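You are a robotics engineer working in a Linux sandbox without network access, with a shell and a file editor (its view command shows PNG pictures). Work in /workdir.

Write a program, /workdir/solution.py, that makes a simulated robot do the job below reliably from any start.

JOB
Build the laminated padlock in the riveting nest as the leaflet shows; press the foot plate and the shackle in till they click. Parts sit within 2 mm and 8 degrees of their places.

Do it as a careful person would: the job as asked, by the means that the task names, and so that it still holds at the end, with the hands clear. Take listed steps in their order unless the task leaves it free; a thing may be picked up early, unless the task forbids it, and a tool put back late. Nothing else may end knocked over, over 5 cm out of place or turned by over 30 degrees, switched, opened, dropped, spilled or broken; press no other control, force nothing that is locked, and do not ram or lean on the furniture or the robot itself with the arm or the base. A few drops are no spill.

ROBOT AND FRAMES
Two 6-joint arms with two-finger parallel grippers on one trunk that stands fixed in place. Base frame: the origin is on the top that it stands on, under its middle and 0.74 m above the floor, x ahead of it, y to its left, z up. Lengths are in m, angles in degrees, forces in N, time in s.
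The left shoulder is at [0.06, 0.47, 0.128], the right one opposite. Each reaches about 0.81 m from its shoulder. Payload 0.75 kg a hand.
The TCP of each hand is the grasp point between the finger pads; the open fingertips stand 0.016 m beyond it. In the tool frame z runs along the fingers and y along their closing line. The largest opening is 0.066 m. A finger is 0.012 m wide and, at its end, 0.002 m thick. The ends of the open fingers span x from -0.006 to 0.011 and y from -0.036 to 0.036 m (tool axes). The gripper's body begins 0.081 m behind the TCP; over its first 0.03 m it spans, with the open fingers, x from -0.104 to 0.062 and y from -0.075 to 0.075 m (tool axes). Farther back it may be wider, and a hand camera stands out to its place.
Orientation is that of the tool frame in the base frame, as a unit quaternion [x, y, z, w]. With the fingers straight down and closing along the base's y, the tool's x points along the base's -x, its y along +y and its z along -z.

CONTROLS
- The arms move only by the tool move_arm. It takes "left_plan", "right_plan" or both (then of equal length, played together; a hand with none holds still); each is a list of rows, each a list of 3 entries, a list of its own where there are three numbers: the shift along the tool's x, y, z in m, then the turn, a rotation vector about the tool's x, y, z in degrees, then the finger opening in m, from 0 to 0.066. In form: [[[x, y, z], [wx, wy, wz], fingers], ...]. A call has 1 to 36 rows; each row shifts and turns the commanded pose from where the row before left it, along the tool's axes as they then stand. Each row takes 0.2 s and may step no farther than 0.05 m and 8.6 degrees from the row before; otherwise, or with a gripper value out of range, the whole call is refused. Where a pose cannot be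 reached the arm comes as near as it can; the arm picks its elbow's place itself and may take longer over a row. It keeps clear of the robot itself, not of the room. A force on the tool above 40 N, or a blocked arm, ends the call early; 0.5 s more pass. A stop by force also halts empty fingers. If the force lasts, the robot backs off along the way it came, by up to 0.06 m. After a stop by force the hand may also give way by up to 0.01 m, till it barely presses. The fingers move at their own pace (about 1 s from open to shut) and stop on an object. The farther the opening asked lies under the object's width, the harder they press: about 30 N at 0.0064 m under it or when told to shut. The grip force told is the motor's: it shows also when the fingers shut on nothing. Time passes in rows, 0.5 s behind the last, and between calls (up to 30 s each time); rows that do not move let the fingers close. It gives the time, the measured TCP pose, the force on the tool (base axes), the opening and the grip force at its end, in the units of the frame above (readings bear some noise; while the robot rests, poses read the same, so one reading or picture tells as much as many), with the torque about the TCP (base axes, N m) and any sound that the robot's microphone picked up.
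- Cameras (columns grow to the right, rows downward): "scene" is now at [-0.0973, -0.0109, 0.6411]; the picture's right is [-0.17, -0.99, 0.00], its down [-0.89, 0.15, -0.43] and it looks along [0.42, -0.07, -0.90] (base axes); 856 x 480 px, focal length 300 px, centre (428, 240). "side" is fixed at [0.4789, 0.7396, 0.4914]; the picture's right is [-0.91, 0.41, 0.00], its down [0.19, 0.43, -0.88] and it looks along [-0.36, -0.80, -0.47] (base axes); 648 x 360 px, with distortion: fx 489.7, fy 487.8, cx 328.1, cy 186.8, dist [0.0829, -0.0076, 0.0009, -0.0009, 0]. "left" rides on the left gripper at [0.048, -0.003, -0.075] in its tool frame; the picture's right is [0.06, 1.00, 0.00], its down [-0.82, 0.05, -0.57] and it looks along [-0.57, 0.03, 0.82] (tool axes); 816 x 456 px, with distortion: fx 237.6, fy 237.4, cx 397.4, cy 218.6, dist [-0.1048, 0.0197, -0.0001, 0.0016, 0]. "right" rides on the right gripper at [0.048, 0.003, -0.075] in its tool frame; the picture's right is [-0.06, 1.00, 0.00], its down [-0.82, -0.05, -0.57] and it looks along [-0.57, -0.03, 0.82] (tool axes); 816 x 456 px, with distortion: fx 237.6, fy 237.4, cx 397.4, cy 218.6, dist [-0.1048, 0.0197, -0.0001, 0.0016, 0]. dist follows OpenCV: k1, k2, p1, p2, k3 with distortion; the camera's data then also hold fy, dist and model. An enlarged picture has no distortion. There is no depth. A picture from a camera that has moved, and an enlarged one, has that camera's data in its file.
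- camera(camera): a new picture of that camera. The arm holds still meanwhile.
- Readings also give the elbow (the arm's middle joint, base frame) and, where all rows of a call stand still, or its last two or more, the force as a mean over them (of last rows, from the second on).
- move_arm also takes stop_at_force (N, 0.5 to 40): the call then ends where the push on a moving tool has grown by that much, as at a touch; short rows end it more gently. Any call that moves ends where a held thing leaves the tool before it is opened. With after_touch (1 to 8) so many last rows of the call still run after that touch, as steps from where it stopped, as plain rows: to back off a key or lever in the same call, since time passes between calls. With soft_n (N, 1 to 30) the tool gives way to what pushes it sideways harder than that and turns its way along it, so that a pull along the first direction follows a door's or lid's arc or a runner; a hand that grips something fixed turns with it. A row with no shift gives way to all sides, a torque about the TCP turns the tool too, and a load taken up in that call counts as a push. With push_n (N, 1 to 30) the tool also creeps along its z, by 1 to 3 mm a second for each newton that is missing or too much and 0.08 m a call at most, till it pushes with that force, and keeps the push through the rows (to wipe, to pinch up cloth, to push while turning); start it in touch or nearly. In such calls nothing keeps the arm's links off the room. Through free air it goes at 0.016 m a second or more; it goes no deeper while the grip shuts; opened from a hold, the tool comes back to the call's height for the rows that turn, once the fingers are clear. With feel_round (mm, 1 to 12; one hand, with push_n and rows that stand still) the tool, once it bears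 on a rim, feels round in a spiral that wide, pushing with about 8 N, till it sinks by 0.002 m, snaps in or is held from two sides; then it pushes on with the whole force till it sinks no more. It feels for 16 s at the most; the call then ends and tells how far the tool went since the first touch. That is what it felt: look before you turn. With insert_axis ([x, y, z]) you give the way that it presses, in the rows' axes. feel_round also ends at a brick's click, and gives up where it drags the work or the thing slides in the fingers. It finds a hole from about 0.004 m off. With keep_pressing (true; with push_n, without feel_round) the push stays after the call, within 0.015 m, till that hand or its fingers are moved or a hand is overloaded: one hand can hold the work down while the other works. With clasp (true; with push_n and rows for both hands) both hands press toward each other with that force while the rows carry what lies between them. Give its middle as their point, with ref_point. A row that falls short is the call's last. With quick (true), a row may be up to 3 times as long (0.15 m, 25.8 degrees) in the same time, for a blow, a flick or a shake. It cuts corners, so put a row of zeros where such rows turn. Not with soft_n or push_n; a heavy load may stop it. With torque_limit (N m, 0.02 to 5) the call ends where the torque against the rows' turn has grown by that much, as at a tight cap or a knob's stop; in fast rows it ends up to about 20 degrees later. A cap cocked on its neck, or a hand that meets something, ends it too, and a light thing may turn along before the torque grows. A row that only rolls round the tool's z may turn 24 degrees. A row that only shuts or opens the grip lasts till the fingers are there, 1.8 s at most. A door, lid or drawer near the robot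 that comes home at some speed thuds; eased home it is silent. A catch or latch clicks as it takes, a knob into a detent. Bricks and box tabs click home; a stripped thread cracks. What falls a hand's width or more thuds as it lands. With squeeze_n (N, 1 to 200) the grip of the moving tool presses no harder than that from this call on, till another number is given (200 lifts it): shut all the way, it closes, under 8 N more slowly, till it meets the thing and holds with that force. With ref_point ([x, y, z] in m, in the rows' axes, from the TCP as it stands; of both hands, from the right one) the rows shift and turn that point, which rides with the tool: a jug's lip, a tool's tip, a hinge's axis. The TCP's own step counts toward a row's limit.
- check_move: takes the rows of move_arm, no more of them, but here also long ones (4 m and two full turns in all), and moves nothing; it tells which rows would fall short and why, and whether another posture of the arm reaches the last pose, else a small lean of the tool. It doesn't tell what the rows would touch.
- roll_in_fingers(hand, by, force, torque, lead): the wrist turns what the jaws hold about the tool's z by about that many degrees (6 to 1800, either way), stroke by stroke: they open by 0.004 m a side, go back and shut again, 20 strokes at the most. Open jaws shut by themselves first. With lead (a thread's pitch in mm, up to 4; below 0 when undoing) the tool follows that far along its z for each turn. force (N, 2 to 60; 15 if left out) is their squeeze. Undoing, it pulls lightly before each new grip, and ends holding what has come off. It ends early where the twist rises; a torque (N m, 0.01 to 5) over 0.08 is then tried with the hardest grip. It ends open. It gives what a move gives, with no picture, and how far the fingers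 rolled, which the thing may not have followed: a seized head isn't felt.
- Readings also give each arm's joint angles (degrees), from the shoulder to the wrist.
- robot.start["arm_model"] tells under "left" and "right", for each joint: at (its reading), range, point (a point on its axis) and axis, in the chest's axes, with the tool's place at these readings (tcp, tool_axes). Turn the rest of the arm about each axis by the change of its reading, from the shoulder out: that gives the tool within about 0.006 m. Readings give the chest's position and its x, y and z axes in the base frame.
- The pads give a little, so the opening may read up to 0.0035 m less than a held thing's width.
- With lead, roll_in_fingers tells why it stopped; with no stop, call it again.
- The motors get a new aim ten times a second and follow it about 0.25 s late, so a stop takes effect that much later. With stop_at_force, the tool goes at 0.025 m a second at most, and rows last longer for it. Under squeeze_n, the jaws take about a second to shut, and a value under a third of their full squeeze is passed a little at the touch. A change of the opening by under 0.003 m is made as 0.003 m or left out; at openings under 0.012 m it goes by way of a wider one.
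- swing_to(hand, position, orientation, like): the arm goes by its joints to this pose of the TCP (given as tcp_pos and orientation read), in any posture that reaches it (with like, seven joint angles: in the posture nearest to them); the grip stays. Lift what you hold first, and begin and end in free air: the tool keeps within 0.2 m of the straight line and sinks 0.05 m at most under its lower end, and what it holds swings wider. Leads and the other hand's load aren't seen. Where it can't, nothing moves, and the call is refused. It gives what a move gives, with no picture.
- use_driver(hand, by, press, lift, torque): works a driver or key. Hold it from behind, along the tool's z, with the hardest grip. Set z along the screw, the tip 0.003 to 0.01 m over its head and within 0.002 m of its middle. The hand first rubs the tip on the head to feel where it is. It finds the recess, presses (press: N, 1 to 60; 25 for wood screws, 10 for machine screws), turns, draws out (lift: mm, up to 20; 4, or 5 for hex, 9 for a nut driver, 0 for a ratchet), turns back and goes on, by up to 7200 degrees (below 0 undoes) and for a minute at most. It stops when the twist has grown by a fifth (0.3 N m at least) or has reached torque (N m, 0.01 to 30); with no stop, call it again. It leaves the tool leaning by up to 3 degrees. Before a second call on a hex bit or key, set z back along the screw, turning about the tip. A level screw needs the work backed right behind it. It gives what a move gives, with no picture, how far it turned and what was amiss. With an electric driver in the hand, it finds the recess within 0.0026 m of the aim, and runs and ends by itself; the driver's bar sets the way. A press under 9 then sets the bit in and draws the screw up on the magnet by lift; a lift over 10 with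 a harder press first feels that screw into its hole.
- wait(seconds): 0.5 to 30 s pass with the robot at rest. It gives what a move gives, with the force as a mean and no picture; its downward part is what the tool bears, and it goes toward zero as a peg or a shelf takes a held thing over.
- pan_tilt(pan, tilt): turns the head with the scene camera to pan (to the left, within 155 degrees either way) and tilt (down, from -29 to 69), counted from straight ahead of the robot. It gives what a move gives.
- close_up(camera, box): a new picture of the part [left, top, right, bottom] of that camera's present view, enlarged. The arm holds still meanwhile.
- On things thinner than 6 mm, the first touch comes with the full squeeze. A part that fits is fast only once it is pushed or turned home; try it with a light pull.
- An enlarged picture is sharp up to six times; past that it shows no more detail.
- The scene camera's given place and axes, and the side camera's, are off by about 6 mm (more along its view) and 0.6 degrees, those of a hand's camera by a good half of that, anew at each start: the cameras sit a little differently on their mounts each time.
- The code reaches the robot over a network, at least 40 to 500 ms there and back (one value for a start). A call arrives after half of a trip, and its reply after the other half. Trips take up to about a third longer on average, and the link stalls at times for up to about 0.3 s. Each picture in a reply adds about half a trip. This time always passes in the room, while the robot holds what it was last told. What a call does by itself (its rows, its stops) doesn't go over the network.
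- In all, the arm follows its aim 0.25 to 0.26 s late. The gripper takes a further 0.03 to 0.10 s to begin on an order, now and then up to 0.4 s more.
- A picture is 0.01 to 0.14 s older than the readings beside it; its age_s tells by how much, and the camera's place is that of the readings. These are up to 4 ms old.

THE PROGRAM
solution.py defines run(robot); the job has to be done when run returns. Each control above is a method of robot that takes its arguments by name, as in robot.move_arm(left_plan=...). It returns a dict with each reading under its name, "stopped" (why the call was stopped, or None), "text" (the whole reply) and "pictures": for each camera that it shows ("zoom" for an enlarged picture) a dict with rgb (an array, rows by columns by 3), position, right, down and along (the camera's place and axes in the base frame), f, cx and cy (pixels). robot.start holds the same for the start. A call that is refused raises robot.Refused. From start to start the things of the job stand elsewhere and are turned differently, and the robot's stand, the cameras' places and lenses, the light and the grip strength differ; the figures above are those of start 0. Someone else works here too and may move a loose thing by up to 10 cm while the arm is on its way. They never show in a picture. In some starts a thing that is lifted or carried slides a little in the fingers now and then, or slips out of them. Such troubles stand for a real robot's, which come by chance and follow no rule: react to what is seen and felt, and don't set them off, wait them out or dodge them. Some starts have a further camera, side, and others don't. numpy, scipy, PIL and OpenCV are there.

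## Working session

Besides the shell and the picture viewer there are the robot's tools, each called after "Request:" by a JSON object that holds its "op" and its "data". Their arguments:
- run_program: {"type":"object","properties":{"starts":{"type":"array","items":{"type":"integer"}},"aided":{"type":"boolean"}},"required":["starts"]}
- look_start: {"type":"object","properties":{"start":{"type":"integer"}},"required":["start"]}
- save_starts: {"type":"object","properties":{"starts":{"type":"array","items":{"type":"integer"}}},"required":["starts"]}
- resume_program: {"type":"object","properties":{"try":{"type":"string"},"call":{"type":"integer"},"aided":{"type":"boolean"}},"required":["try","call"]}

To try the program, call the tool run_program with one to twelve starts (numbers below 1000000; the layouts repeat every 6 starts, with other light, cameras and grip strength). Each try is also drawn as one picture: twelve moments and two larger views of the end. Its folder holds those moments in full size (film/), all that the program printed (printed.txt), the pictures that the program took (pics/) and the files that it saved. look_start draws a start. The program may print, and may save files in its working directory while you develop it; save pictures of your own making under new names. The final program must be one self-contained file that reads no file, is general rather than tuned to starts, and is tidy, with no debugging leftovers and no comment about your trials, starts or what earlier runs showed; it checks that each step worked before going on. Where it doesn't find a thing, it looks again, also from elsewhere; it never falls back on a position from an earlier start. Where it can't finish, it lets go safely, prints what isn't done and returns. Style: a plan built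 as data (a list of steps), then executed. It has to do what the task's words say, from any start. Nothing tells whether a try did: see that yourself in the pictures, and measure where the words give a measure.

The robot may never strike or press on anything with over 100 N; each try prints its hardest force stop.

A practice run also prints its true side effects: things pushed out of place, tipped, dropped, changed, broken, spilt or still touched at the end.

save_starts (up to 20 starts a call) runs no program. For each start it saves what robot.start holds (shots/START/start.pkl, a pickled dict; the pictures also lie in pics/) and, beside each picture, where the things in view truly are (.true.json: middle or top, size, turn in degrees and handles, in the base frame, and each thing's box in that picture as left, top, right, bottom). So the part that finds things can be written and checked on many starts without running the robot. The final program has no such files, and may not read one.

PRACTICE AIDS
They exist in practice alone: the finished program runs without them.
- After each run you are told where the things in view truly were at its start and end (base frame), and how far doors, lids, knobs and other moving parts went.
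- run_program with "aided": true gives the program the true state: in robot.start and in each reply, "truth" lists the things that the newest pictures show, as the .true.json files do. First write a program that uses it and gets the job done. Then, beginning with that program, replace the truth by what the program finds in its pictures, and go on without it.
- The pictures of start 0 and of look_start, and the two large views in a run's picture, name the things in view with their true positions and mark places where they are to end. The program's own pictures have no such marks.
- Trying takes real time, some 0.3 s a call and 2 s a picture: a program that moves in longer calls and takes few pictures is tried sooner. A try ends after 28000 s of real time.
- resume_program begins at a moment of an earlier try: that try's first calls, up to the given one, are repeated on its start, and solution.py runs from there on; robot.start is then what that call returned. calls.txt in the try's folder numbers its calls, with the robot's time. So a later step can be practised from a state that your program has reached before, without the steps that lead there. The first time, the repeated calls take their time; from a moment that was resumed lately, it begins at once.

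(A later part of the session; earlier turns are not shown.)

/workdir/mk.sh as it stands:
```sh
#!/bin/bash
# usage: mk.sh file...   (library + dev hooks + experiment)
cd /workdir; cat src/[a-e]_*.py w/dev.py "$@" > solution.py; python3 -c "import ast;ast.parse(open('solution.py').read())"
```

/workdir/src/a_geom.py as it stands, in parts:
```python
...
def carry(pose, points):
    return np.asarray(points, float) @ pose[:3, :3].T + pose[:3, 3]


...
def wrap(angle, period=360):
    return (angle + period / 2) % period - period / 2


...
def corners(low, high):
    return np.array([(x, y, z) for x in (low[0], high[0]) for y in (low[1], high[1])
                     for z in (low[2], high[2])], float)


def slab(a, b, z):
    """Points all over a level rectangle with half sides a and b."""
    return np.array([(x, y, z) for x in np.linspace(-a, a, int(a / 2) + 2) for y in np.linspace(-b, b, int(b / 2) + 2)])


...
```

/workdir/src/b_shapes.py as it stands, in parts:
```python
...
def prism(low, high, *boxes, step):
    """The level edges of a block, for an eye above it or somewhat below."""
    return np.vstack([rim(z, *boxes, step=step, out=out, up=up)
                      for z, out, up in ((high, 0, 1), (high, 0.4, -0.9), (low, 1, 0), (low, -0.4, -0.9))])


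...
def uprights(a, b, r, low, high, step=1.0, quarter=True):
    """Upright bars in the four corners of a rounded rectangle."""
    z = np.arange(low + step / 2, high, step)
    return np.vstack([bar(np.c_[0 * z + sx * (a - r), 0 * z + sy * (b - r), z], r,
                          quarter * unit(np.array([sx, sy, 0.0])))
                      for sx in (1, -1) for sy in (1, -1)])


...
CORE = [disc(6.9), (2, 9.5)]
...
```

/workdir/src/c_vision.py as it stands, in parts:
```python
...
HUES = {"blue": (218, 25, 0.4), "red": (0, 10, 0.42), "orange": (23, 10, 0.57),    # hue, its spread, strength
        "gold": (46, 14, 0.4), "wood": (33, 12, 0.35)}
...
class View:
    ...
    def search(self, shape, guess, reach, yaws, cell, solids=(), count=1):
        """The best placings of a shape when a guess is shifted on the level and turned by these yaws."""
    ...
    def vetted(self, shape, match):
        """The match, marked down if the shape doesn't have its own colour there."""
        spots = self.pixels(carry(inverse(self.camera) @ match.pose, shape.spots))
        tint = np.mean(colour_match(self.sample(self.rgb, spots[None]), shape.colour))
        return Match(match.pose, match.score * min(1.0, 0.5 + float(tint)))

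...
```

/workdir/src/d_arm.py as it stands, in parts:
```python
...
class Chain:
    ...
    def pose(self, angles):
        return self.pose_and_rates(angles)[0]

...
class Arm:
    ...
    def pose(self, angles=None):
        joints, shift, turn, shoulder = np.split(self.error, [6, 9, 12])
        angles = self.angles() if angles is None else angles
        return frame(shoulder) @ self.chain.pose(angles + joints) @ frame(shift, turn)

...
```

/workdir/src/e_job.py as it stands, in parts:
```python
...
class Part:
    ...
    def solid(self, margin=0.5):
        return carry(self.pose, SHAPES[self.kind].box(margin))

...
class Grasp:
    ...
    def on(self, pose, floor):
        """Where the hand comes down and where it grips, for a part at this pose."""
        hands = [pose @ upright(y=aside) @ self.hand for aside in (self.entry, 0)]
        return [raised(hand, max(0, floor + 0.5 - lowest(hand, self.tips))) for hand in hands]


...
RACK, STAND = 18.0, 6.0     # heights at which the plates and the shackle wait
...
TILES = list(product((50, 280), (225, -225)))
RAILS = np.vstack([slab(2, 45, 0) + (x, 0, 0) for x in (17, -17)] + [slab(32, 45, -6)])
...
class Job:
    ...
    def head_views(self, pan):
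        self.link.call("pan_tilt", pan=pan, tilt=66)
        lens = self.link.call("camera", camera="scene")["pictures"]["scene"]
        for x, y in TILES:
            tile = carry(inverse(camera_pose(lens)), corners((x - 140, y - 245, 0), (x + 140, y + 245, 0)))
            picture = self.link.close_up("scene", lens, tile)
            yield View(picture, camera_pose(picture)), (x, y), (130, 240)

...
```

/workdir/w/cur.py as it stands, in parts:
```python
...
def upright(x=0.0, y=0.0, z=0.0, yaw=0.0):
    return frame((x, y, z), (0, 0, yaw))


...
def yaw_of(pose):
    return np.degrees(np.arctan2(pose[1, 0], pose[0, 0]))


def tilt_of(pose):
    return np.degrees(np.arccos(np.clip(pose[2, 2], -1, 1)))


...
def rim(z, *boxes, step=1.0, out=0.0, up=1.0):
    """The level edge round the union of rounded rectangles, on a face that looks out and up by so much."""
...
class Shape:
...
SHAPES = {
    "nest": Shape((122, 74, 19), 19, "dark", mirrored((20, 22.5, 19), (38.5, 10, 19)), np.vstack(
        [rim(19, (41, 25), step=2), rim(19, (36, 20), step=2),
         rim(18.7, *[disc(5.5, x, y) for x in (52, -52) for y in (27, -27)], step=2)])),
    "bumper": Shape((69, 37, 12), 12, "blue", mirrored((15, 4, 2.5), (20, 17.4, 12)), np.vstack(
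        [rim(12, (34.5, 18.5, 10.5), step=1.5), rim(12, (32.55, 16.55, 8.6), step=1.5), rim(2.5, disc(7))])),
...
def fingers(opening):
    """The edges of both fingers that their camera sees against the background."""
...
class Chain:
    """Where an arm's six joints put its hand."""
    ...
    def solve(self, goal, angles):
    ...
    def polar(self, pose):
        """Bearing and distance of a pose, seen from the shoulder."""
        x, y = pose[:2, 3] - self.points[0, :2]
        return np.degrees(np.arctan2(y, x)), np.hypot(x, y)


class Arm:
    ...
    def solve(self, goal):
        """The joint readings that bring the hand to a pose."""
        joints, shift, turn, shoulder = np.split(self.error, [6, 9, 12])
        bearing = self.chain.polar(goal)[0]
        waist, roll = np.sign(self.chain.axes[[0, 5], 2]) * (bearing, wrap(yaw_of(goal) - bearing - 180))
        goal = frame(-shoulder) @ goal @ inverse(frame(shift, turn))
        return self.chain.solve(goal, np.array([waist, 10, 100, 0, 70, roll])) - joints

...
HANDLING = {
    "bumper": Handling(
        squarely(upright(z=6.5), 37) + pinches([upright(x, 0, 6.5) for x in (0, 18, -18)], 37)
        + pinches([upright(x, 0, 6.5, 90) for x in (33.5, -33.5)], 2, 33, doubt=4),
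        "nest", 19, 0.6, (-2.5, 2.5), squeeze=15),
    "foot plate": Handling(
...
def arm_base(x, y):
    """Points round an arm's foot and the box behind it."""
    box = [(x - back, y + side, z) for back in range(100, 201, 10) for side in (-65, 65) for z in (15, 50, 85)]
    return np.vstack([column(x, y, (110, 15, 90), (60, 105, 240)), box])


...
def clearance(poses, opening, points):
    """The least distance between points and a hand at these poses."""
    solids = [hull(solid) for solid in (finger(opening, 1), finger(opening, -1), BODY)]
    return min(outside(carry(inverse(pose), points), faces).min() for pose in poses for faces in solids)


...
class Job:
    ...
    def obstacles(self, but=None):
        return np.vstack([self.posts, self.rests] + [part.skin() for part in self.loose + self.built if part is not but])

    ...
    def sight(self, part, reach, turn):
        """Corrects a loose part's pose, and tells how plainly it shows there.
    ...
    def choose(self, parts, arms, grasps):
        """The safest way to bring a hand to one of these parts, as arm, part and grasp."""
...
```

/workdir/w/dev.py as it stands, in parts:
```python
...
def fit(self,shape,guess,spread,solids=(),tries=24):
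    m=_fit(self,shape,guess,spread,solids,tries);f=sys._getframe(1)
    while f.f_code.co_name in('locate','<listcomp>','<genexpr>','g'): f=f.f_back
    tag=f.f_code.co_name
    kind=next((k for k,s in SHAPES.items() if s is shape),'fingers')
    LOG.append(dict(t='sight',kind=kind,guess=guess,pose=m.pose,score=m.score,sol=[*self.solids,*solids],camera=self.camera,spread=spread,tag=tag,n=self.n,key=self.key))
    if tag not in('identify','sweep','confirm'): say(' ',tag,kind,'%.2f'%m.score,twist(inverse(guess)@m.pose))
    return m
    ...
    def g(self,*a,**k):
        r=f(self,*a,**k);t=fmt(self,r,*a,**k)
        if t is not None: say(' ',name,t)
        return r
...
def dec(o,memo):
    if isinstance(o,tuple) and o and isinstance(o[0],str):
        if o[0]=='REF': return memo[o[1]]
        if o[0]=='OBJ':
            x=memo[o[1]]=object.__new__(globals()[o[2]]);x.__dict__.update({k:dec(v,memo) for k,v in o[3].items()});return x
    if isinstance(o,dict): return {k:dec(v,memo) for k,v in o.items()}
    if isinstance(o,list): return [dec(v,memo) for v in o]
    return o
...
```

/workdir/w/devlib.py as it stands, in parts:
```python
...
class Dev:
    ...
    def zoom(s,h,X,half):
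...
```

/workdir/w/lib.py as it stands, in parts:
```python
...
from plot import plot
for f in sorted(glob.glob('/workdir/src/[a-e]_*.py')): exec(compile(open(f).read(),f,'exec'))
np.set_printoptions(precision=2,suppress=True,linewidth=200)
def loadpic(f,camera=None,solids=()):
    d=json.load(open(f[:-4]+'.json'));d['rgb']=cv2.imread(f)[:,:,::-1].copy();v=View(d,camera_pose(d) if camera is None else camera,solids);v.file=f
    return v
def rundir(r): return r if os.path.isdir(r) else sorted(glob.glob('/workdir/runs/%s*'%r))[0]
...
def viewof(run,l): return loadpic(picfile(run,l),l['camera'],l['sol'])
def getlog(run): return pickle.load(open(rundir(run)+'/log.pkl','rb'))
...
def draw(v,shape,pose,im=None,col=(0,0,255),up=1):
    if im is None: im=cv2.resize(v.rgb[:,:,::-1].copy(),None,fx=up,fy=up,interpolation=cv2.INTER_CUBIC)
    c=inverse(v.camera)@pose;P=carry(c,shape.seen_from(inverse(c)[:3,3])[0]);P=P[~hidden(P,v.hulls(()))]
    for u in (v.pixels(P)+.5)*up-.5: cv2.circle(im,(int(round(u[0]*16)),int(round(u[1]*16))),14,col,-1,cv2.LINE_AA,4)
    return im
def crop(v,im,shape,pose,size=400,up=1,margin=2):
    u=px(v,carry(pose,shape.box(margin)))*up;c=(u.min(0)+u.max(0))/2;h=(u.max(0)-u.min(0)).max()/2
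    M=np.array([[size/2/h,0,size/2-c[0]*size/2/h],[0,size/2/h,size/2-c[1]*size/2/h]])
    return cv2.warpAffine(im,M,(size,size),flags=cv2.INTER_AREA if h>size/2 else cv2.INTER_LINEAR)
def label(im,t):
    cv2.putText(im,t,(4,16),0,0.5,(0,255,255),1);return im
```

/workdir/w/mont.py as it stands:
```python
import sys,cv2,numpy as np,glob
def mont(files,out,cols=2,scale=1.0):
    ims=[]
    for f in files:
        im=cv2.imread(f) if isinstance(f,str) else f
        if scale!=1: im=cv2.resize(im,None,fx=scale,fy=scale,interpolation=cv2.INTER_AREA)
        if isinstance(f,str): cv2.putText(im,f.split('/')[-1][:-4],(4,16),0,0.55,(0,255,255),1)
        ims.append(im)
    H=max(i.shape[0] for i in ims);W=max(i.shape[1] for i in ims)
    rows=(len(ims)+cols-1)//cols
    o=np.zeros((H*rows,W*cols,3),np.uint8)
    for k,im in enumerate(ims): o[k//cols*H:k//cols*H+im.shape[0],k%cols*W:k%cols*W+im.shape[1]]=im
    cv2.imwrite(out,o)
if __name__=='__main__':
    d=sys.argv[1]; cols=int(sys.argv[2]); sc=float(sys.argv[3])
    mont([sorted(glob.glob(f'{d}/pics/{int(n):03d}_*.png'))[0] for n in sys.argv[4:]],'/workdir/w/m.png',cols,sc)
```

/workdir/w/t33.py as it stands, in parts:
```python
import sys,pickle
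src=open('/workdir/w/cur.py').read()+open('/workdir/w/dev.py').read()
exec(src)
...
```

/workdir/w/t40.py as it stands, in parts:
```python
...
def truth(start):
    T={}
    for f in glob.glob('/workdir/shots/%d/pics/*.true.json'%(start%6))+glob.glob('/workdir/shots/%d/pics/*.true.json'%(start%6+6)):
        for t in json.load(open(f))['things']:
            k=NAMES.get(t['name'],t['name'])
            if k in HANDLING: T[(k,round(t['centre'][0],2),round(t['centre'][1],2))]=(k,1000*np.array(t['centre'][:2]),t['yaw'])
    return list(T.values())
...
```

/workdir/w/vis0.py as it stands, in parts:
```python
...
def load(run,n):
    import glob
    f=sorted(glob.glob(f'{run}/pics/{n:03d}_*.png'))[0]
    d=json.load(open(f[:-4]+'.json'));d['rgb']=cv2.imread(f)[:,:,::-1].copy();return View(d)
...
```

```bash
cd /workdir/w && cat > t41.py <<'EOF'
from t40 import *
ims=[]
for run,kind in (('029_start12','dog'),('029_start16','dog'),('033_start18','core'),('033_start26','dog')):
    run='/workdir/runs/'+run
    start=int(run.split('start')[-1]);fs=sorted(glob.glob(run+'/pics/*zoom.png'),key=lambda f:int(f.split('/')[-1].split('_')[0]))[:4]
    views=[(loadpic(f),xy,(130,240)) for f,xy in zip(fs,TILES)]
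    S=SHAPES[kind];res=[]
    for view,middle,reach in views:
        for rough in view.search(S,upright(*middle,0),reach,np.arange(0,180,15),1.0,(),4):
            closer=view.search(S,rough.pose,5,np.arange(-90,90,6),.55)[0]
            f=view.fit(S,closer.pose,(2,2,.3,.2,.2,3),(),tries=2);v=view.vetted(S,f)
            res.append((closer.score+v.score,rough.score,closer.score,f.score,v.score,f.pose,view))
    print(run,[t[1] for t in truth(start) if t[0]==kind])
    for r in sorted(res,key=lambda r:-r[0])[:5]:
        print('  ',np.array(r[1:5]),r[5][:2,3])
        view=r[6];ims.append(label(crop(view,cv2.resize(view.rgb[:,:,::-1].copy(),None,fx=4,fy=4,interpolation=cv2.INTER_CUBIC),S,r[5],170,4,12),'%s %.2f'%(kind,r[0]/2)))
mont(ims,'m.png',5)
EOF
OMP_NUM_THREADS=1 python3 t41.py
```

```text
/workdir/runs/029_start12 [array([159., 305.]), array([ 28., 297.])]
   [0.68 0.78 0.78 0.78] [ 20.73 291.04]
   [0.44 0.78 0.78 0.78] [ 20.72 291.04]
   [0.38 0.48 0.86 0.55] [151.01 298.72]
   [0.41 0.5  0.87 0.5 ] [151.07 298.76]
   [0.44 0.41 0.56 0.55] [147.02 292.53]
/workdir/runs/029_start16 [array([ 49., 288.]), array([-13., 369.])]
   [0.6  0.79 0.88 0.88] [ -8.55 372.52]
   [0.43 0.79 0.88 0.88] [ -8.55 372.52]
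   [0.35 0.52 0.81 0.47] [ 53.79 291.47]
   [0.44 0.48 0.81 0.47] [ 53.77 291.47]
   [0.24 0.25 0.69 0.57] [  -6.5  -128.32]
/workdir/runs/033_start18 [array([198.,  64.])]
   [0.37 0.45 0.53 0.53] [  47.58 -196.59]
   [0.35 0.46 0.52 0.52] [  38.73 -260.13]
   [0.37 0.42 0.55 0.55] [  55.73 -133.85]
   [0.37 0.38 0.54 0.54] [197.41  55.45]
   [0.31 0.33 0.57 0.57] [ 21.46 119.71]
/workdir/runs/033_start26 [array([178., 323.]), array([258., 306.])]
   [0.57 0.69 0.81 0.81] [266.82 322.39]
   [0.38 0.56 0.74 0.74] [255.96 -43.63]
   [0.57 0.6  0.69 0.69] [180.43 334.08]
   [0.54 0.58 0.66 0.66] [180.45 334.1 ]
   [0.45 0.49 0.75 0.75] [239.14  64.52]
```

View /workdir/w/m.png

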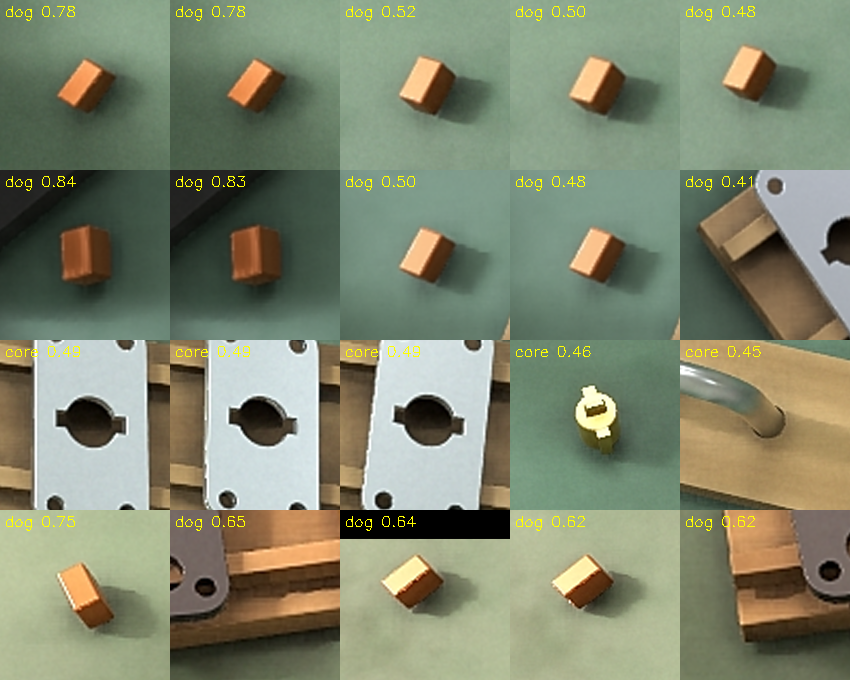

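```bash
cd /workdir/w && cat > t42.py <<'EOF'
from lib import *
ims=[]
tang=np.vstack([rim(21,(3.7,1.5),step=.4)])
S=SHAPES['core'];T=Shape(S.size,16,'gold',S.spots,tang)
for r in ('033_start20','033_start23','033_start18','033_start25'):
    run=rundir(r);best={}
    for l in getlog(run)['log']:
        if l['t']=='sight' and l['kind']=='core' and l['tag'] in('sight_loose','measure_load'):
            if l['n'] not in best or l['score']>best[l['n']]['score']: best[l['n']]=l
    for l in list(best.values())[1:3]:
        v=viewof(run,l);im=draw(v,S,l['pose'],up=3);im=draw(v,T,l['pose'],im,(255,0,0),3)
        ims.append(label(crop(v,im,S,l['pose'],300,3),'%s %.2f'%(l['tag'],l['score'])))
mont(ims,'m.png',4)
EOF
python3 t42.py
```

```text
(no output)
```

View /workdir/w/m.png

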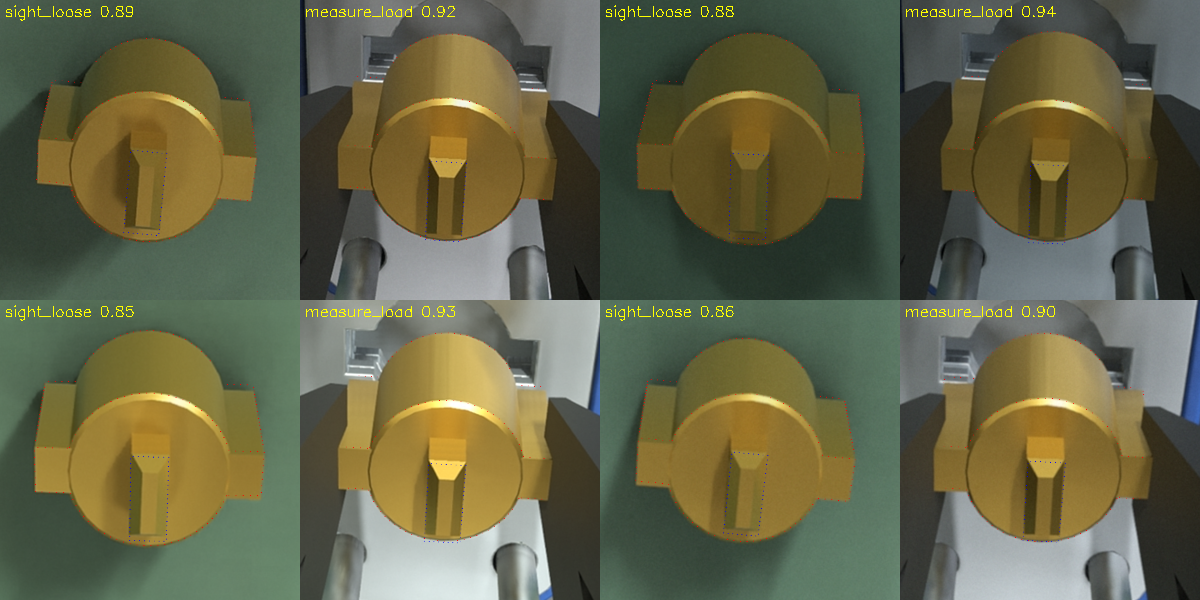

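```bash
cd /workdir && cat > w/ed.py <<'EOF'
class Ed:
    def __init__(s,f): s.f=f;s.t=open(f).read()
    def __call__(s,a,b,n=1):
        assert s.t.count(a)==n,(a,s.t.count(a)); s.t=s.t.replace(a,b); open(s.f,'w').write(s.t); return s
    def span(s,a,b,new):
        i=s.t.index(a);j=s.t.index(b,i);s.t=s.t[:i]+new+s.t[j:];open(s.f,'w').write(s.t);return s
A,B,C,D,E=[Ed('/workdir/src/'+f) for f in('a_geom.py','b_shapes.py','c_vision.py','d_arm.py','e_job.py')];DEV=Ed('/workdir/w/dev.py')
EOF
cd w && python3 - <<'EOF'
from ed import *
B('''        [prism(0.8, 15.7, *CORE, step=0.6), uprights(2, 9.5, 0.05, 1, 15, step=0.8)])),''',
'''        [prism(0.8, 15.7, *CORE, step=0.6), uprights(2, 9.5, 0.05, 1, 15, step=0.8),
         prism(16, 20, (3.75, 1.5), step=0.8), uprights(3.75, 1.5, 0.05, 16, 20, step=0.6)])),''')
C('''    hue, strength, _ = cv2.split(cv2.cvtColor(rgb.astype(np.float32), cv2.COLOR_RGB2HSV))
    if colour in HUES:
        middle, spread, least = HUES[colour]
        return np.exp(-0.5 * (wrap(hue - middle) / spread) ** 4) * np.clip(1 + 7 * (strength - least), 0, 1)
''','''    hue, strength, light = cv2.split(cv2.cvtColor(rgb.astype(np.float32), cv2.COLOR_RGB2HSV))
    if colour in HUES:
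        middle, spread, least = HUES[colour]
        glare = np.clip((light - 205) / 40, 0, 1)
        return (np.exp(-0.5 * (wrap(hue - middle) / (spread + 8 * glare)) ** 4)
                * np.clip(1 + 7 * (strength - least + 0.2 * glare), 0, 1))
''')
E('''RAILS = np.vstack([slab(2, 45, 0) + (x, 0, 0) for x in (17, -17)] + [slab(32, 45, -6)])
''','''RAILS = np.vstack([slab(2, 48, 0) + (17, 0, 0), slab(2, 48, 0) - (17, 0, 0), block(32, 48, -RACK, -6)])
''')
A('''def column(''','''def block(a, b, low, high):
    """Points all over the top of a block, and its lower corners."""
    return np.vstack([slab(a, b, high), corners((-a, -b, low), (a, b, low))])


def column(''')
E('''def identify(views, counts, known):
    """Finds so many parts of each kind in overviews of the bench, the large ones first."""
    found = []
    for large in (True, False):
        taken, candidates = [part.solid(4) for part in known + found], []
''','''def rests(parts):
    """Points on the racks and the stand that these parts wait on."""
    return [carry(part.pose, block(55, 25, -STAND, 17) if part.kind == "shackle" else RAILS)
            for part in parts if part.pose[2, 3] > 3]


def identify(views, counts, solids):
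    """Finds so many parts of each kind in overviews of the bench, the large ones first."""
    found = []
    for large in (True, False):
        taken, candidates = solids + [part.solid(4) for part in found] + rests(found), []
''')
E('''        self.rests = np.zeros((0, 3))       # points on the nest, the racks and the stand''','''        self.rests = []                     # points on the nest, the racks and the stand''')
E('''np.vstack([self.posts, self.rests] + [''','''np.vstack([self.posts, *self.rests] + [''')
E('''        known = self.built + self.ghosts + ([] if self.nest is None else [Part("nest", self.nest)])
''','''        solids = self.rests[:1] + [part.solid(4) for part in self.built + self.ghosts]
''')
E("self.head_views(pan)), counts, known)","self.head_views(pan)), counts, solids)")
E('''            self.rests = np.vstack([carry(self.nest, slab(61, 37, 19))] + [
                carry(part.pose, slab(55, 25, 18) if part.kind == "shackle" else RAILS)
                for part in self.loose if part.pose[2, 3] > 3])
''','''            self.rests = [carry(self.nest, block(61, 37, 0, 19)), *rests(self.loose)]
''')
E("self.rests[:1] + [","self.rests + [")
EOF
OMP_NUM_THREADS=1 python3 t40.py 029 033; OMP_NUM_THREADS=1 python3 t41.py
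```

```text
029_start12 20s missing {} bad []
029_start15 22s missing {} bad []
029_start16 19s missing {} bad []
033_start18 20s missing {} bad []
033_start19 20s missing {} bad []
033_start20 21s missing {} bad []
033_start21 20s missing {} bad ['foot plate d20 yaw0', 'shackle d19 yaw0', 'dog d19 yaw0', 'dog d24 yaw1']
033_start22 21s missing {} bad []
033_start23 21s missing {} bad []
033_start24 22s missing {} bad []
033_start25 21s missing {} bad []
033_start26 22s missing {} bad ['foot plate d19 yaw0', 'dog d18 yaw-1']
033_start27 21s missing {} bad []
033_start28 21s missing {} bad []
033_start29 20s missing {} bad []
/workdir/runs/029_start12 [array([159., 305.]), array([ 28., 297.])]
   [0.53 0.74 0.86 0.86] [151.02 298.74]
   [0.59 0.73 0.86 0.86] [151.06 298.76]
   [0.7  0.8  0.78 0.78] [ 20.73 291.04]
   [0.44 0.79 0.78 0.78] [ 20.72 291.04]
   [0.44 0.5  0.75 0.75] [150.89 298.53]
/workdir/runs/029_start16 [array([ 49., 288.]), array([-13., 369.])]
   [0.6  0.79 0.88 0.88] [ -8.55 372.52]
   [0.43 0.79 0.88 0.88] [ -8.55 372.52]
   [0.63 0.81 0.82 0.82] [ 53.8  291.49]
   [0.44 0.76 0.81 0.81] [ 53.81 291.47]
   [0.24 0.25 0.69 0.57] [  -6.5  -128.32]
/workdir/runs/033_start18 [array([198.,  64.])]
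   [0.41 0.55 0.81 0.81] [200.28  55.73]
   [0.25 0.27 0.51 0.51] [ 21.45 119.68]
   [0.23 0.31 0.43 0.43] [  38.85 -260.05]
   [0.26 0.3  0.44 0.44] [  47.66 -196.52]
   [0.22 0.24 0.47 0.47] [ 284.2  -266.17]
/workdir/runs/033_start26 [array([178., 323.]), array([258., 306.])]
   [0.62 0.74 0.81 0.81] [266.82 322.39]
   [0.38 0.56 0.74 0.74] [255.96 -43.63]
   [0.57 0.6  0.69 0.69] [180.43 334.08]
   [0.54 0.58 0.66 0.66] [180.45 334.1 ]
   [0.45 0.49 0.75 0.75] [239.14  64.52]
```

```bash
cd /workdir/w && python3 - <<'EOF'
from ed import *
E("self.sight(part, 22, 12)","self.sight(part, 28, 12)")
EOF
cat ../src/[a-e]_*.py > cur.py; cat > t33.py <<'EOF'
import sys,pickle
src=open('/workdir/w/cur.py').read()+open('/workdir/w/dev.py').read()
exec(src)
import time
def state(run_,i):
    L=pickle.load(open('/workdir/runs/%s/log.pkl'%run_,'rb'))
    job=dec(pickle.loads(L['states'][i][1]),{})
    if not isinstance(job.rests,list):
        job.rests=[job.rests];job.tried=[];job.ghosts=[]
        for p in job.loose+job.built: p.fallen=False
        for a in job.arms: a.chain=Chain(L['start']['arm_model'][a.name],np.array(L['start']['chest position']))
    job.posts=np.vstack([column(0, 0, (50, 15, 105), (25, 120, 300)),*(arm_base(*arm.chain.points[0, :2]) for arm in job.arms)])
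    return job
def show(job,arm,part,g):
    hs=g.on(part.pose,part.floor);h=hs[1];b,d=arm.chain.polar(h);q=arm.solve(h)
    print('  ',arm.name,part.pose[:3,3],'r%d roll%d lean%d side%d rel%d'%(d,wrap(yaw_of(h)-b-180),-57*h[2,0],57*h[2,1],tilt_of(g.hand)),'w',g.width,g.builds,'doubt %.0f entry %d room %.0f posts %.0f'%(g.doubt,g.entry,clearance(hs,g.opening,job.obstacles(part)),clearance([arm.chain.pose(q)],g.opening,job.posts)),q)
if __name__=='__main__':
  for run_,i,kind in (('033_start22',13,'dog'),('033_start27',13,'dog'),('033_start28',13,'dog'),('033_start21',13,'dog'),('033_start21',15,'latch plate'),('033_start24',9,'bore plate'),('033_start24',2,'bumper'),('033_start24',3,'foot plate'),('033_start24',18,'shackle')):
    job=state(run_,i);parts=[p for p in job.loose if p.kind==kind];print(run_,kind,len(parts))
    for k in range(3):
        t=time.time();arm,part,g=job.choose(parts,job.arms,HANDLING[kind].grasps);print('%.1fs'%(time.time()-t),end='');show(job,arm,part,g);job.tried.append(g.on(part.pose,part.floor)[1])
EOF
OMP_NUM_THREADS=1 python3 t33.py
```

```text
033_start22 dog 1
0.9s   left [ -5.2 360.2  -0. ] r127 roll21 lean-21 side0 rel21 w 14 False doubt 6 entry 0 room 8 posts 8 [114.8  -9.5 148.9  10.   61.4  11.3]
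1.0s   left [ -5.2 360.2  -0. ] r127 roll-18 lean-10 side0 rel11 w 8 False doubt 6 entry 0 room 7 posts 6 [128.7 -19.3 154.4   1.1  55.   -9.2]
1.6s   left [ -5.2 360.2  -0. ] r127 roll21 lean-31 side0 rel32 w 14 False doubt 6 entry 0 room 9 posts 10 [112.5   0.4 143.1  11.1  68.3   8.2]
033_start27 dog 1
0.1s   right [ 144.5 -377.2   -0. ] r125 roll-8 lean-10 side0 rel10 w 8 False doubt 0 entry 0 room 9 posts 10 [ 43.1 -19.3 155.5   1.7  53.4   1.3]
0.7s   right [ 144.5 -377.2   -0. ] r125 roll-8 lean-10 side11 rel16 w 8 False doubt 4 entry 0 room 10 posts 8 [ 58.1 -16.4 154.3  -8.6  55.4  21.8]
1.0s   right [ 144.5 -377.2   -0. ] r125 roll16 lean-21 side0 rel22 w 8 False doubt 6 entry 0 room 8 posts 7 [ 52.3  -9.2 149.6  -4.1  59.9 -10.8]
033_start28 dog 1
3.3s   left [ -8.1 371.6   0. ] r122 roll24 lean-31 side0 rel32 w 14 False doubt 10 entry 0 room 5 posts 9 [112.3   0.5 144.   11.8  67.1   8.1]
3.8s   left [ -8.1 371.6   0. ] r123 roll-14 lean-10 side11 rel16 w 8 False doubt 14 entry 0 room 5 posts 9 [115.3 -15.7 153.1  11.8  56.9 -27.7]
3.8s   left [ -8.1 371.6   0. ] r122 roll24 lean-21 side0 rel21 w 14 False doubt 10 entry 0 room 3 posts 6 [114.7  -9.5 149.6  10.6  60.5  11.3]
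033_start21 dog 1
7.3s   right [ 151.9 -413.9   -0. ] r111 roll7 lean-21 side-10 rel24 w 8 False doubt 8 entry 0 room -0 posts 13 [ 25.6  -6.9 149.    8.   60.8 -17.7]
8.1s   right [ 151.9 -413.9   -0. ] r107 roll-17 lean-31 side0 rel33 w 8 False doubt 6 entry 0 room -1 posts 6 [ 25.6   0.2 145.    7.2  66.1   5.5]
8.3s   right [ 151.9 -413.9   -0. ] r110 roll-172 lean31 side9 rel34 w 8 False doubt 8 entry 0 room -0 posts 12 [ 27.1   1.2 144.    6.6  68.1 166.1]
033_start21 latch plate 1
0.2s   left [ 68.6 321.3  18. ] r148 roll-3 lean0 side0 rel0 w 64 False doubt 8 entry -19 room 6 posts 7 [ 85.  -29.8 157.5  -0.6  54.4  -4.3]
0.5s   left [ 68.6 321.3  18. ] r148 roll-3 lean-10 side0 rel10 w 64 False doubt 8 entry -19 room 5 posts 14 [ 85.9 -19.1 151.2  -1.2  61.   -3.1]
1.3s   left [ 68.6 321.3  18. ] r148 roll-3 lean-21 side0 rel21 w 64 False doubt 8 entry -19 room 4 posts 15 [ 86.4  -9.  145.   -1.5  68.1  -2.4]
033_start24 bore plate 1
0.1s   right [  18.2 -310.    18. ] r172 roll64 lean0 side0 rel0 w 32 False doubt 4 entry 0 room 6 posts 8 [109.4 -22.3 152.3   3.   49.7 -62.9]
0.2s   right [  18.2 -310.    18. ] r165 roll-19 lean0 side0 rel0 w 64 False doubt 8 entry -19 room 6 posts 21 [102.1 -23.3 153.1   3.3  50.2  19.7]
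0.4s   right [  18.2 -310.    18. ] r172 roll-115 lean10 side0 rel10 w 32 False doubt 4 entry 0 room 5 posts 6 [118.5 -17.9 149.6  -7.2  54.8 132.6]
033_start24 bumper 1
0.0s   left [189.6 227.    0. ] r275 roll-39 lean0 side0 rel0 w 37 True doubt 0 entry 0 room 33 posts 97 [ 59.2  -0.5 133.8   5.3  46.2 -37.8]
0.0s   left [189.6 227.    0. ] r275 roll140 lean0 side0 rel0 w 37 True doubt 0 entry 0 room 31 posts 67 [ 58.8  -1.1 134.6   4.9  46.1 142. ]
0.1s   left [189.6 227.    0. ] r261 roll-42 lean0 side0 rel0 w 37 False doubt 0 entry 0 room 31 posts 82 [ 56.7  -2.7 136.5   5.3  45.6 -40.4]
033_start24 foot plate 1
0.0s   left [294.9 237.    0. ] r330 roll43 lean0 side0 rel0 w 58.4 True doubt 0 entry 0 room 108 posts 108 [ 41.5   6.2 120.8   5.1  52.4  45.4]
0.0s   left [294.9 237.    0. ] r330 roll87 lean0 side0 rel0 w 58.4 True doubt 0 entry 0 room 102 posts 137 [ 41.5   6.  121.2   5.   52.3  89. ]
0.0s   left [294.9 237.    0. ] r330 roll-92 lean0 side0 rel0 w 58.4 True doubt 0 entry 0 room 99 posts 137 [ 42.2   6.1 121.    5.2  52.5 -90.4]
033_start24 shackle 1
0.0s   left [ 16.8 144.7   6. ] r328 roll-5 lean0 side0 rel0 w 9.5 True doubt 0 entry 0 room 16 posts 19 [ 94.9   0.7 118.    5.3  60.8  -3.3]
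0.0s   left [ 16.8 144.7   6. ] r328 roll-5 lean10 side0 rel10 w 9.5 True doubt 0 entry 0 room 33 posts 35 [ 94.1  -6.1 126.8   7.   47.9  -5.1]
0.1s   left [ 16.8 144.7   6. ] r328 roll-5 lean21 side0 rel21 w 9.5 True doubt 0 entry 0 room 34 posts 51 [ 93.  -12.  135.5  10.3  34.3  -8.8]
```

```bash
cd /workdir/w && python3 - <<'EOF'
from ed import *
E("RAILS = np.vstack([slab(2, 48, 0) + (17, 0, 0), slab(2, 48, 0) - (17, 0, 0), block(32, 48, -RACK, -6)])",
  "RAILS = np.vstack([slab(2, 48, -3) + (17, 0, 0), slab(2, 48, -3) - (17, 0, 0), block(32, 48, -RACK, -6)])")
E("64, 99, doubt=8, entry=entry","64, 99, doubt=12, entry=entry")
EOF
cd .. && ./mk.sh
```

```text
(no output)
```

Request:
{"op": "run_program", "data": {"starts": [30,33,34]}}

```text
start 30: the program ran to its end; ended at 1810 s after 997 calls; force stops 1, the hardest at 40 N; side effects: none; picture: runs/035_start30/film.png
truly, at the start (base frame, m): padlock bumper middle [0.198, 0.226, 0.006], turned 78.0 degrees; bore plate middle [0.025, -0.305, 0.02], turned 175.0 degrees; bore plate middle [0.034, -0.244, 0.02], turned 170.0 degrees; bore plate middle [0.043, -0.182, 0.02], turned 173.0 degrees; bore plate middle [0.052, -0.121, 0.02], turned 169.0 degrees; latch plate middle [0.26, -0.255, 0.02], turned -167.0 degrees; latch plate middle [0.25, -0.193, 0.02], turned -172.0 degrees; latch plate middle [0.24, -0.132, 0.02], turned -169.0 degrees; shackle plate middle [0.229, -0.071, 0.02], turned -173.0 degrees; shackle plate middle [0.219, -0.01, 0.02], turned -167.0 degrees; padlock core middle [0.198, 0.063, 0.011], turned 108.0 degrees; padlock cam middle [0.106, 0.221, 0.006], turned 103.0 degrees; locking dog middle [0.159, 0.305, 0.006], turned 73.0 degrees; locking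 dog middle [0.028, 0.297, 0.006], turned 60.0 degrees; riveted foot plate middle [0.304, 0.237, 0.022], turned 111.0 degrees; padlock shackle middle [0.026, 0.144, 0.043], turned 77.0 degrees
truly, at the end (base frame, m): padlock bumper middle [0.105, 0.005, 0.02], turned 90.0 degrees; bore plate middle [0.105, 0.004, 0.034], turned 90.0 degrees; bore plate middle [0.105, 0.004, 0.022], turned 90.0 degrees; bore plate middle [0.105, 0.004, 0.026], turned 90.0 degrees; bore plate middle [0.105, 0.004, 0.03], turned 90.0 degrees; latch plate middle [0.105, 0.004, 0.038], turned -90.0 degrees; latch plate middle [0.105, 0.004, 0.042], turned -90.0 degrees; latch plate middle [0.148, -0.304, 0.002], turned 60.0 degrees; shackle plate middle [0.105, 0.004, 0.05], turned -90.0 degrees; shackle plate middle [0.212, -0.024, 0.02], turned 152.0 degrees; padlock core middle [0.105, 0.004, 0.031], turned 90.0 degrees; padlock cam middle [0.105, 0.004, 0.042], turned 90.0 degrees; locking dog middle [0.105, -0.006, 0.042], turned 90.0 degrees; locking dog middle [0.105, 0.015, 0.042], turned 90.0 degrees; riveted foot plate middle [0.105, 0.005, 0.038], turned 90.0 degrees; padlock shackle middle [0.026, 0.144, 0.043], turned 77.0 degrees
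put dog: it doesn't sit in its place
put dog: the fingers don't get down beside it
STOPPED 576 stopped (right hand): the held thing left the tool; the commanded pose is now the measured one
put latch plate: it slipped out of the fingers
STOPPED 667 stopped (right hand): the held thing left the tool; the commanded pose is now the measured one
put shackle plate: it slipped out of the fingers
put shackle plate: it doesn't sit in its place
put shackle plate: it doesn't sit in its place
put shackle plate: it can't be made out from close by
put shackle plate: it doesn't sit in its place
put shackle plate: it can't be made out from close by
STOPPED 928 stopped in row 1 (right hand): the force on the tool passed its limit at 40 N (the readings are from after the stop); the commanded pose is now the measured one
STOPPED 945 stopped (right hand): the held thing left the tool; the commanded pose is now the measured one
put shackle plate: it slipped out of the fingers
put shackle plate: it doesn't sit in its place
Not done: put shackle plate, put shackle, press shackle, clear

start 33: the program ran to its end; ended at 898 s after 420 calls; force stops 0; side effects: none; picture: runs/035_start33/film.png
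truly, at the start (base frame, m): padlock bumper middle [0.082, -0.101, 0.006], turned -102.0 degrees; bore plate middle [0.325, 0.226, 0.02], turned -2.0 degrees; bore plate middle [0.32, 0.164, 0.02], turned -7.0 degrees; bore plate middle [0.315, 0.102, 0.02], turned -4.0 degrees; bore plate middle [0.31, 0.04, 0.02], turned -8.0 degrees; latch plate middle [0.072, 0.332, 0.02], turned 0.0 degrees; latch plate middle [0.069, 0.27, 0.02], turned -5.0 degrees; latch plate middle [0.066, 0.208, 0.02], turned -2.0 degrees; shackle plate middle [0.063, 0.146, 0.02], turned -6.0 degrees; shackle plate middle [0.06, 0.084, 0.02], turned 0.0 degrees; padlock core middle [0.234, -0.131, 0.011], turned -106.0 degrees; padlock cam middle [0.272, -0.147, 0.006], turned -55.0 degrees; locking dog middle [0.114, -0.248, 0.006], turned -97.0 degrees; locking dog middle [0.155, -0.39, 0.006], turned -50.0 degrees; riveted foot plate middle [0.097, -0.315, 0.022], turned -62.0 degrees; padlock shackle middle [0.265, -0.286, 0.043], turned -112.0 degrees
truly, at the end (base frame, m): padlock bumper middle [0.195, -0.005, 0.02], turned -90.0 degrees; bore plate middle [0.195, -0.004, 0.023], turned -90.0 degrees; bore plate middle [0.195, -0.004, 0.027], turned -90.0 degrees; bore plate middle [0.315, 0.102, 0.02], turned -4.0 degrees; bore plate middle [0.31, 0.04, 0.02], turned -8.0 degrees; latch plate middle [0.072, 0.332, 0.02], turned 0.0 degrees; latch plate middle [0.069, 0.27, 0.02], turned -5.0 degrees; latch plate middle [0.066, 0.208, 0.02], turned -2.0 degrees; shackle plate middle [0.063, 0.146, 0.02], turned -6.0 degrees; shackle plate middle [0.06, 0.084, 0.02], turned 0.0 degrees; padlock core middle [0.231, -0.132, 0.011], turned -107.0 degrees; padlock cam middle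 [0.272, -0.147, 0.006], turned -55.0 degrees; locking dog middle [0.114, -0.248, 0.006], turned -97.0 degrees; locking dog middle [0.155, -0.39, 0.006], turned -50.0 degrees; riveted foot plate middle [0.195, -0.005, 0.038], turned -90.0 degrees; padlock shackle middle [0.265, -0.286, 0.043], turned -112.0 degrees
put core: the fingers didn't close on it
put core: the fingers didn't close on it
put core: the fingers didn't close on it
put core: the fingers didn't close on it
put core: the fingers didn't close on it
put core: the fingers didn't close on it
put core: the fingers didn't close on it
put core: the fingers didn't close on it
Not done: put core, put bore plate, put bore plate, put latch plate, put cam, put dog, put dog, put latch plate, put latch plate, put shackle plate, put shackle plate, put shackle, press shackle, clear

start 34: the program ran to its end; ended at 822 s after 616 calls; force stops 0; side effects: none; picture: runs/035_start34/film.png
truly, at the start (base frame, m): padlock bumper middle [0.178, 0.21, 0.006], turned 103.0 degrees; bore plate middle [0.093, -0.311, 0.02], turned -143.0 degrees; bore plate middle [0.059, -0.26, 0.02], turned -148.0 degrees; bore plate middle [0.024, -0.208, 0.02], turned -145.0 degrees; bore plate middle [-0.01, -0.157, 0.02], turned -149.0 degrees; latch plate middle [0.192, -0.344, 0.02], turned 162.0 degrees; latch plate middle [0.215, -0.286, 0.02], turned 157.0 degrees; latch plate middle [0.238, -0.228, 0.02], turned 160.0 degrees; shackle plate middle [0.26, -0.171, 0.02], turned 156.0 degrees; shackle plate middle [0.283, -0.113, 0.02], turned 162.0 degrees; padlock core middle [0.108, 0.18, 0.011], turned 121.0 degrees; padlock cam middle [0.066, 0.113, 0.006], turned 118.0 degrees; locking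 dog middle [0.049, 0.288, 0.006], turned 70.0 degrees; locking dog middle [-0.013, 0.369, 0.006], turned 106.0 degrees; riveted foot plate middle [0.227, 0.299, 0.022], turned 87.0 degrees; padlock shackle middle [0.018, 0.197, 0.043], turned 76.0 degrees
truly, at the end (base frame, m): padlock bumper middle [0.105, 0.005, 0.02], turned 90.0 degrees; bore plate middle [0.105, 0.005, 0.022], turned -90.0 degrees; bore plate middle [0.105, 0.005, 0.026], turned -90.0 degrees; bore plate middle [0.105, 0.005, 0.03], turned -90.0 degrees; bore plate middle [0.105, 0.005, 0.034], turned -90.0 degrees; latch plate middle [0.106, 0.004, 0.038], turned -90.0 degrees; latch plate middle [0.106, 0.005, 0.042], turned -90.0 degrees; latch plate middle [0.106, 0.005, 0.046], turned -90.0 degrees; shackle plate middle [0.105, 0.004, 0.05], turned -90.0 degrees; shackle plate middle [0.106, 0.004, 0.054], turned -90.0 degrees; padlock core middle [0.105, 0.005, 0.031], turned 90.0 degrees; padlock cam middle [0.105, 0.005, 0.042], turned 90.0 degrees; locking dog middle [0.105, 0.015, 0.042], turned 90.0 degrees; locking dog middle [0.105, -0.006, 0.042], turned 90.0 degrees; riveted foot plate middle [0.105, 0.005, 0.038], turned 90.0 degrees; padlock shackle middle [0.105, 0.005, 0.074], turned 90.0 degrees
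The padlock is built.
```

```bash
cd /workdir && grep -n -A32 "STEP 7 " runs/035_start33/trace.txt | cut -c1-170 | head -50; python3 - <<'EOF'
import pickle
L=pickle.load(open('/workdir/runs/035_start33/log.pkl','rb'))['log']
n=0
for l in L:
    if l['t']=='call':
        n+=1
        if 190<n<260 and l['control']=='move_arm': print(n,l['kw'],l['r']['right_opening'],l['r']['right_grip_force'])
EOF
```

```text
101:198 STEP 7 put core 20.5 t=283 cpu=34
102-203   sight core 0.78 [ 0.6 -1.   0.9  0.1  0.  -0.7]
103-203   sight ('core', '0.78', array([ 221.2, -120.5,    0.9]), np.False_)
104-203 TAKE right core [ 221.2 -120.5    0.9] r384 roll8 lean0 side0 rel0 w 19 True doubt 0 room 13
105-207   sight core 0.82 [-0.5 -1.4  1.2  0.1 -0.1 -0.7]
106-207   sight ('core', '0.82', array([ 222.5, -121.3,    2.1]), np.False_)
107-210   land [0.4 0.  0.2]
108-212   holding NO 0.0
109-215 SETBACK the fingers didn't close on it
110-224   view_nest nest 0.91 [ 0.8  0.5 -0.2 -0.   0.  -0. ]
111-224   inspect core 0.41 [-0.6  0.2  2.5  0.   0.   0.1]
112-229   hunt core 0.76 [ 1.9 -1.2  0.7 -0.  -0.3 -0.1]
113-229   hunt core 0.76 [ 0.1 -0.1  0.7 -0.1 -0.4 -0. ]
114-229   ranked core 0.75 [-0.1 -0.8  3.  -0.  -0.5 -1.2]
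115-229   ranked core 0.41 [ 1.7 -2.8 -0.3 -3.5  1.4 -2.6]
116-229   ranked core 0.41 [-2.2 -2.2  0.2  0.5  3.8  3.2]
117-229   ranked core 0.43 [-1.4 -0.1 -0.3  0.6  4.3  3.1]
118-229   ranked core 0.40 [ 0.3 -1.   0.  -3.1 -3.8 -0.7]
119-229   ranked core 0.65 [ 1.9  1.2 -6.1 -0.4 -1.4 -1.4]
120-229   ranked core 0.47 [ 1.9 -1.1 -1.9 -2.6 -4.5  1.2]
121-229   ranked core 0.40 [ 0.8 -1.6  0.4 -3.  -1.4 -0.7]
122-229   ranked core 0.42 [-1.1 -0.7  0.2  0.7  5.9  3.6]
123-229   ranked core 0.50 [-0.2 -0.4  1.3 -0.4 -2.6  0.4]
124-229   ranked core 0.42 [-1.7  0.5 -0.2  1.6  3.8 -0.3]
125-229   ranked core 0.36 [-1.8  0.4  0.   0.6 -1.1 -2.6]
126-229   ranked core 0.77 [ 1.1 -1.3 -0.8 -5.4 -1.  -0.2]
127-229   ranked core 0.37 [ 1.2  1.3  0.7 -0.3  2.8 -0.9]
128-229   ranked core 0.40 [ 0.3 -0.9 -0.  -4.7  0.9  1.4]
129-229   ranked core 0.41 [-1.2  0.6  0.1 -1.4  7.  -0.1]
130-229   ranked core 0.38 [ 1.2 -1.9  0.3 -3.8 -0.6  0.7]
131-229   ranked core 0.54 [ 0.3  1.5  1.9  5.3 -3.2  2.3]
132-229   ranked core 0.37 [-1.2 -2.6 -0.1 -5.4 -2.9 -0.8]
133-229   ranked core 0.44 [ 0.1 -1.1  0.5 -1.  -0.3 -0.1]
194 {} 0.0659 0.0
197 {} 0.0659 0.1
201 {} 0.0659 0.0
205 {} 0.0347 0.1
208 {} 0.0347 0.1
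212 {'squeeze_n': 200} 0.0 25.5
214 {} 0.0331 0.1
218 {} 0.0659 0.2
220 {} 0.0659 0.1
223 {} 0.0659 0.0
227 {} 0.0659 0.1
233 {} 0.0351 0.0
236 {} 0.0351 0.1
240 {'squeeze_n': 200} 0.0 25.6
242 {} 0.0331 0.0
246 {} 0.0659 0.0
248 {} 0.0659 0.0
251 {} 0.0659 0.0
255 {} 0.0659 0.1
```

```bash
cd /workdir && head -42 runs/035_start33/trace.txt | cut -c1-190 | grep -v "^[0-9]*   calibrate nest 0\.[0-6]"; cd w; python3 - <<'EOF'
from lib import *
run=rundir('035_start33');ims=[]
log=getlog(run)['log']
for l in log:
    if l['t']=='sight' and l['kind']=='fingers':
        v=viewof(run,l);v.solids=[];ims.append(label(cv2.resize(draw(v,fingers(65.9),l['pose']),None,fx=.75,fy=.75),'%d %.2f'%(l['n'],l['score'])))
l=[l for l in log if l['t']=='sight' and l['n']==207][0];v=viewof(run,l);ims.append(cv2.resize(draw(v,SHAPES['core'],l['pose']),None,fx=.75,fy=.75))
for f in glob.glob(run+'/pics/*_right.png'):
    if 205<int(f.split('/')[-1][:3])<215: ims.append(cv2.resize(cv2.imread(f),None,fx=.75,fy=.75))
print(len(ims));mont(ims,'m.png',2)
EOF
```

```text
0 STEP 0 survey  0.0 t=0 cpu=0
10   survey nest(180,6,90) buer(66,-91,78) bote(301,115,176) bote(296,52,172) late(55,349,0) bote(306,178,173) late(52,286,175) late(50,222,-1) bote(311,240,-1) shle(251,-276,68) fote(82,-30
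10 STEP 1 calibrate  0.0 t=8 cpu=22
12   find_fingers fingers 0.61 [ 0.5  0.6 -0.9 -0.   0.   0. ]
13   calibrate nest 0.89 [ 3.8  0.4  7.7  0.   1.8 -1.2]
15   calibrate nest 0.89 [ 0.3 -0.1  1.1 -0.3  0.6 -0.2]
17   calibrate nest 0.90 [ 0.1  0.2  0.1 -0.9 -0.3 -0.1]
19   calibrate nest 0.90 [ 1.4  0.6 -0.2 -0.1 -0.2  0.3]
23   find_fingers fingers 0.99 [0.1 0.5 0.6 0.1 0.2 0.1]
24   calibrate nest 0.94 [-0.4  0.  -1.9  0.1 -2.2  0.2]
26   calibrate nest 0.93 [-0.5 -0.7 -0.2  0.1 -0.9 -0. ]
28   calibrate nest 0.96 [-1.6  2.   1.   0.5 -0.   0. ]
30   calibrate nest 0.94 [-0.3  0.1  0.4 -0.1  0.  -0.2]
30   calibrate [array([  1.1,  -0.2,   0.1,   0.4,  -2.1,   0.8,   0.7,   0.3,  -0.1,   0.1,  -0. ,   0. , -12.9,  14.7,   0.3]), array([ 1.5,  0.7, -0.3, -0.8,  1.3,  3.3, -2.8, -1.9, -0.5,
30 STEP 2 put bumper 14 t=62 cpu=25
34   sight bumper 0.52 [ 1.1  2.   0.7 -0.3  0.3  0.4]
34   sight bumper 0.92 [0.3 0.1 1.  0.  0.2 0.1]
34   sight ('bumper', '0.92', array([ 65. , -87.2,   0.4]), np.False_)
34 TAKE left bumper [ 65.  -87.2   0.4] r574 roll-11 lean0 side0 rel0 w 37 False doubt 0 room 7
38   sight bumper 0.90 [ 0.7  0.8  0.7 -0.4 -0.2  0.1]
38   sight ('bumper', '0.90', array([ 64.2, -85.8,   0.6]), np.False_)
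43   land [ 0.5 -0.4 -0.5]
50   land [-0.1  0.7  0.1]
54   put_aside (array([180. , 220. ,  -2.2]), 'tilt 0')
58   sight bumper 0.62 [ 0.  -0.2  2.5  0.  -0.2  0.2]
58   sight bumper 0.93 [ 0.5 -0.2  3.1 -0.1  0.3  0.2]
58   sight ('bumper', '0.93', array([181.7, 217.2,   0.2]), np.False_)
58 TAKE left bumper [181.7 217.2   0.2] r280 roll4 lean0 side0 rel0 w 37 True doubt 0 room 45
62   sight bumper 0.91 [ 1.3  0.7  0.9 -0.3 -0.5  0. ]
62   sight ('bumper', '0.91', array([181. , 217.4,   0.6]), np.False_)
67   land [ 0.1 -0.3  0.5]
74   measure_load bumper 0.88 [-0.1  0.1 -0.4  0.2 -0.1 -0.1]
74   measure_load (array([-0. ,  0. , -0.3,  0.2, -0.1, -0.1]), 36.3)
75   view_nest nest 0.89 [ 0.4  0.7 -0.1 -0.   0.   0. ]
79   land [ 0.1  0.3 -0.3]
80   above [-0.   0.2  1.6  0.   0.  -0.1]
80   above [-0.   0.2  1.6  0.   0.  -0.1]
81   above [-0.   0.2  1.6  0.   0.  -0.1]
3
```

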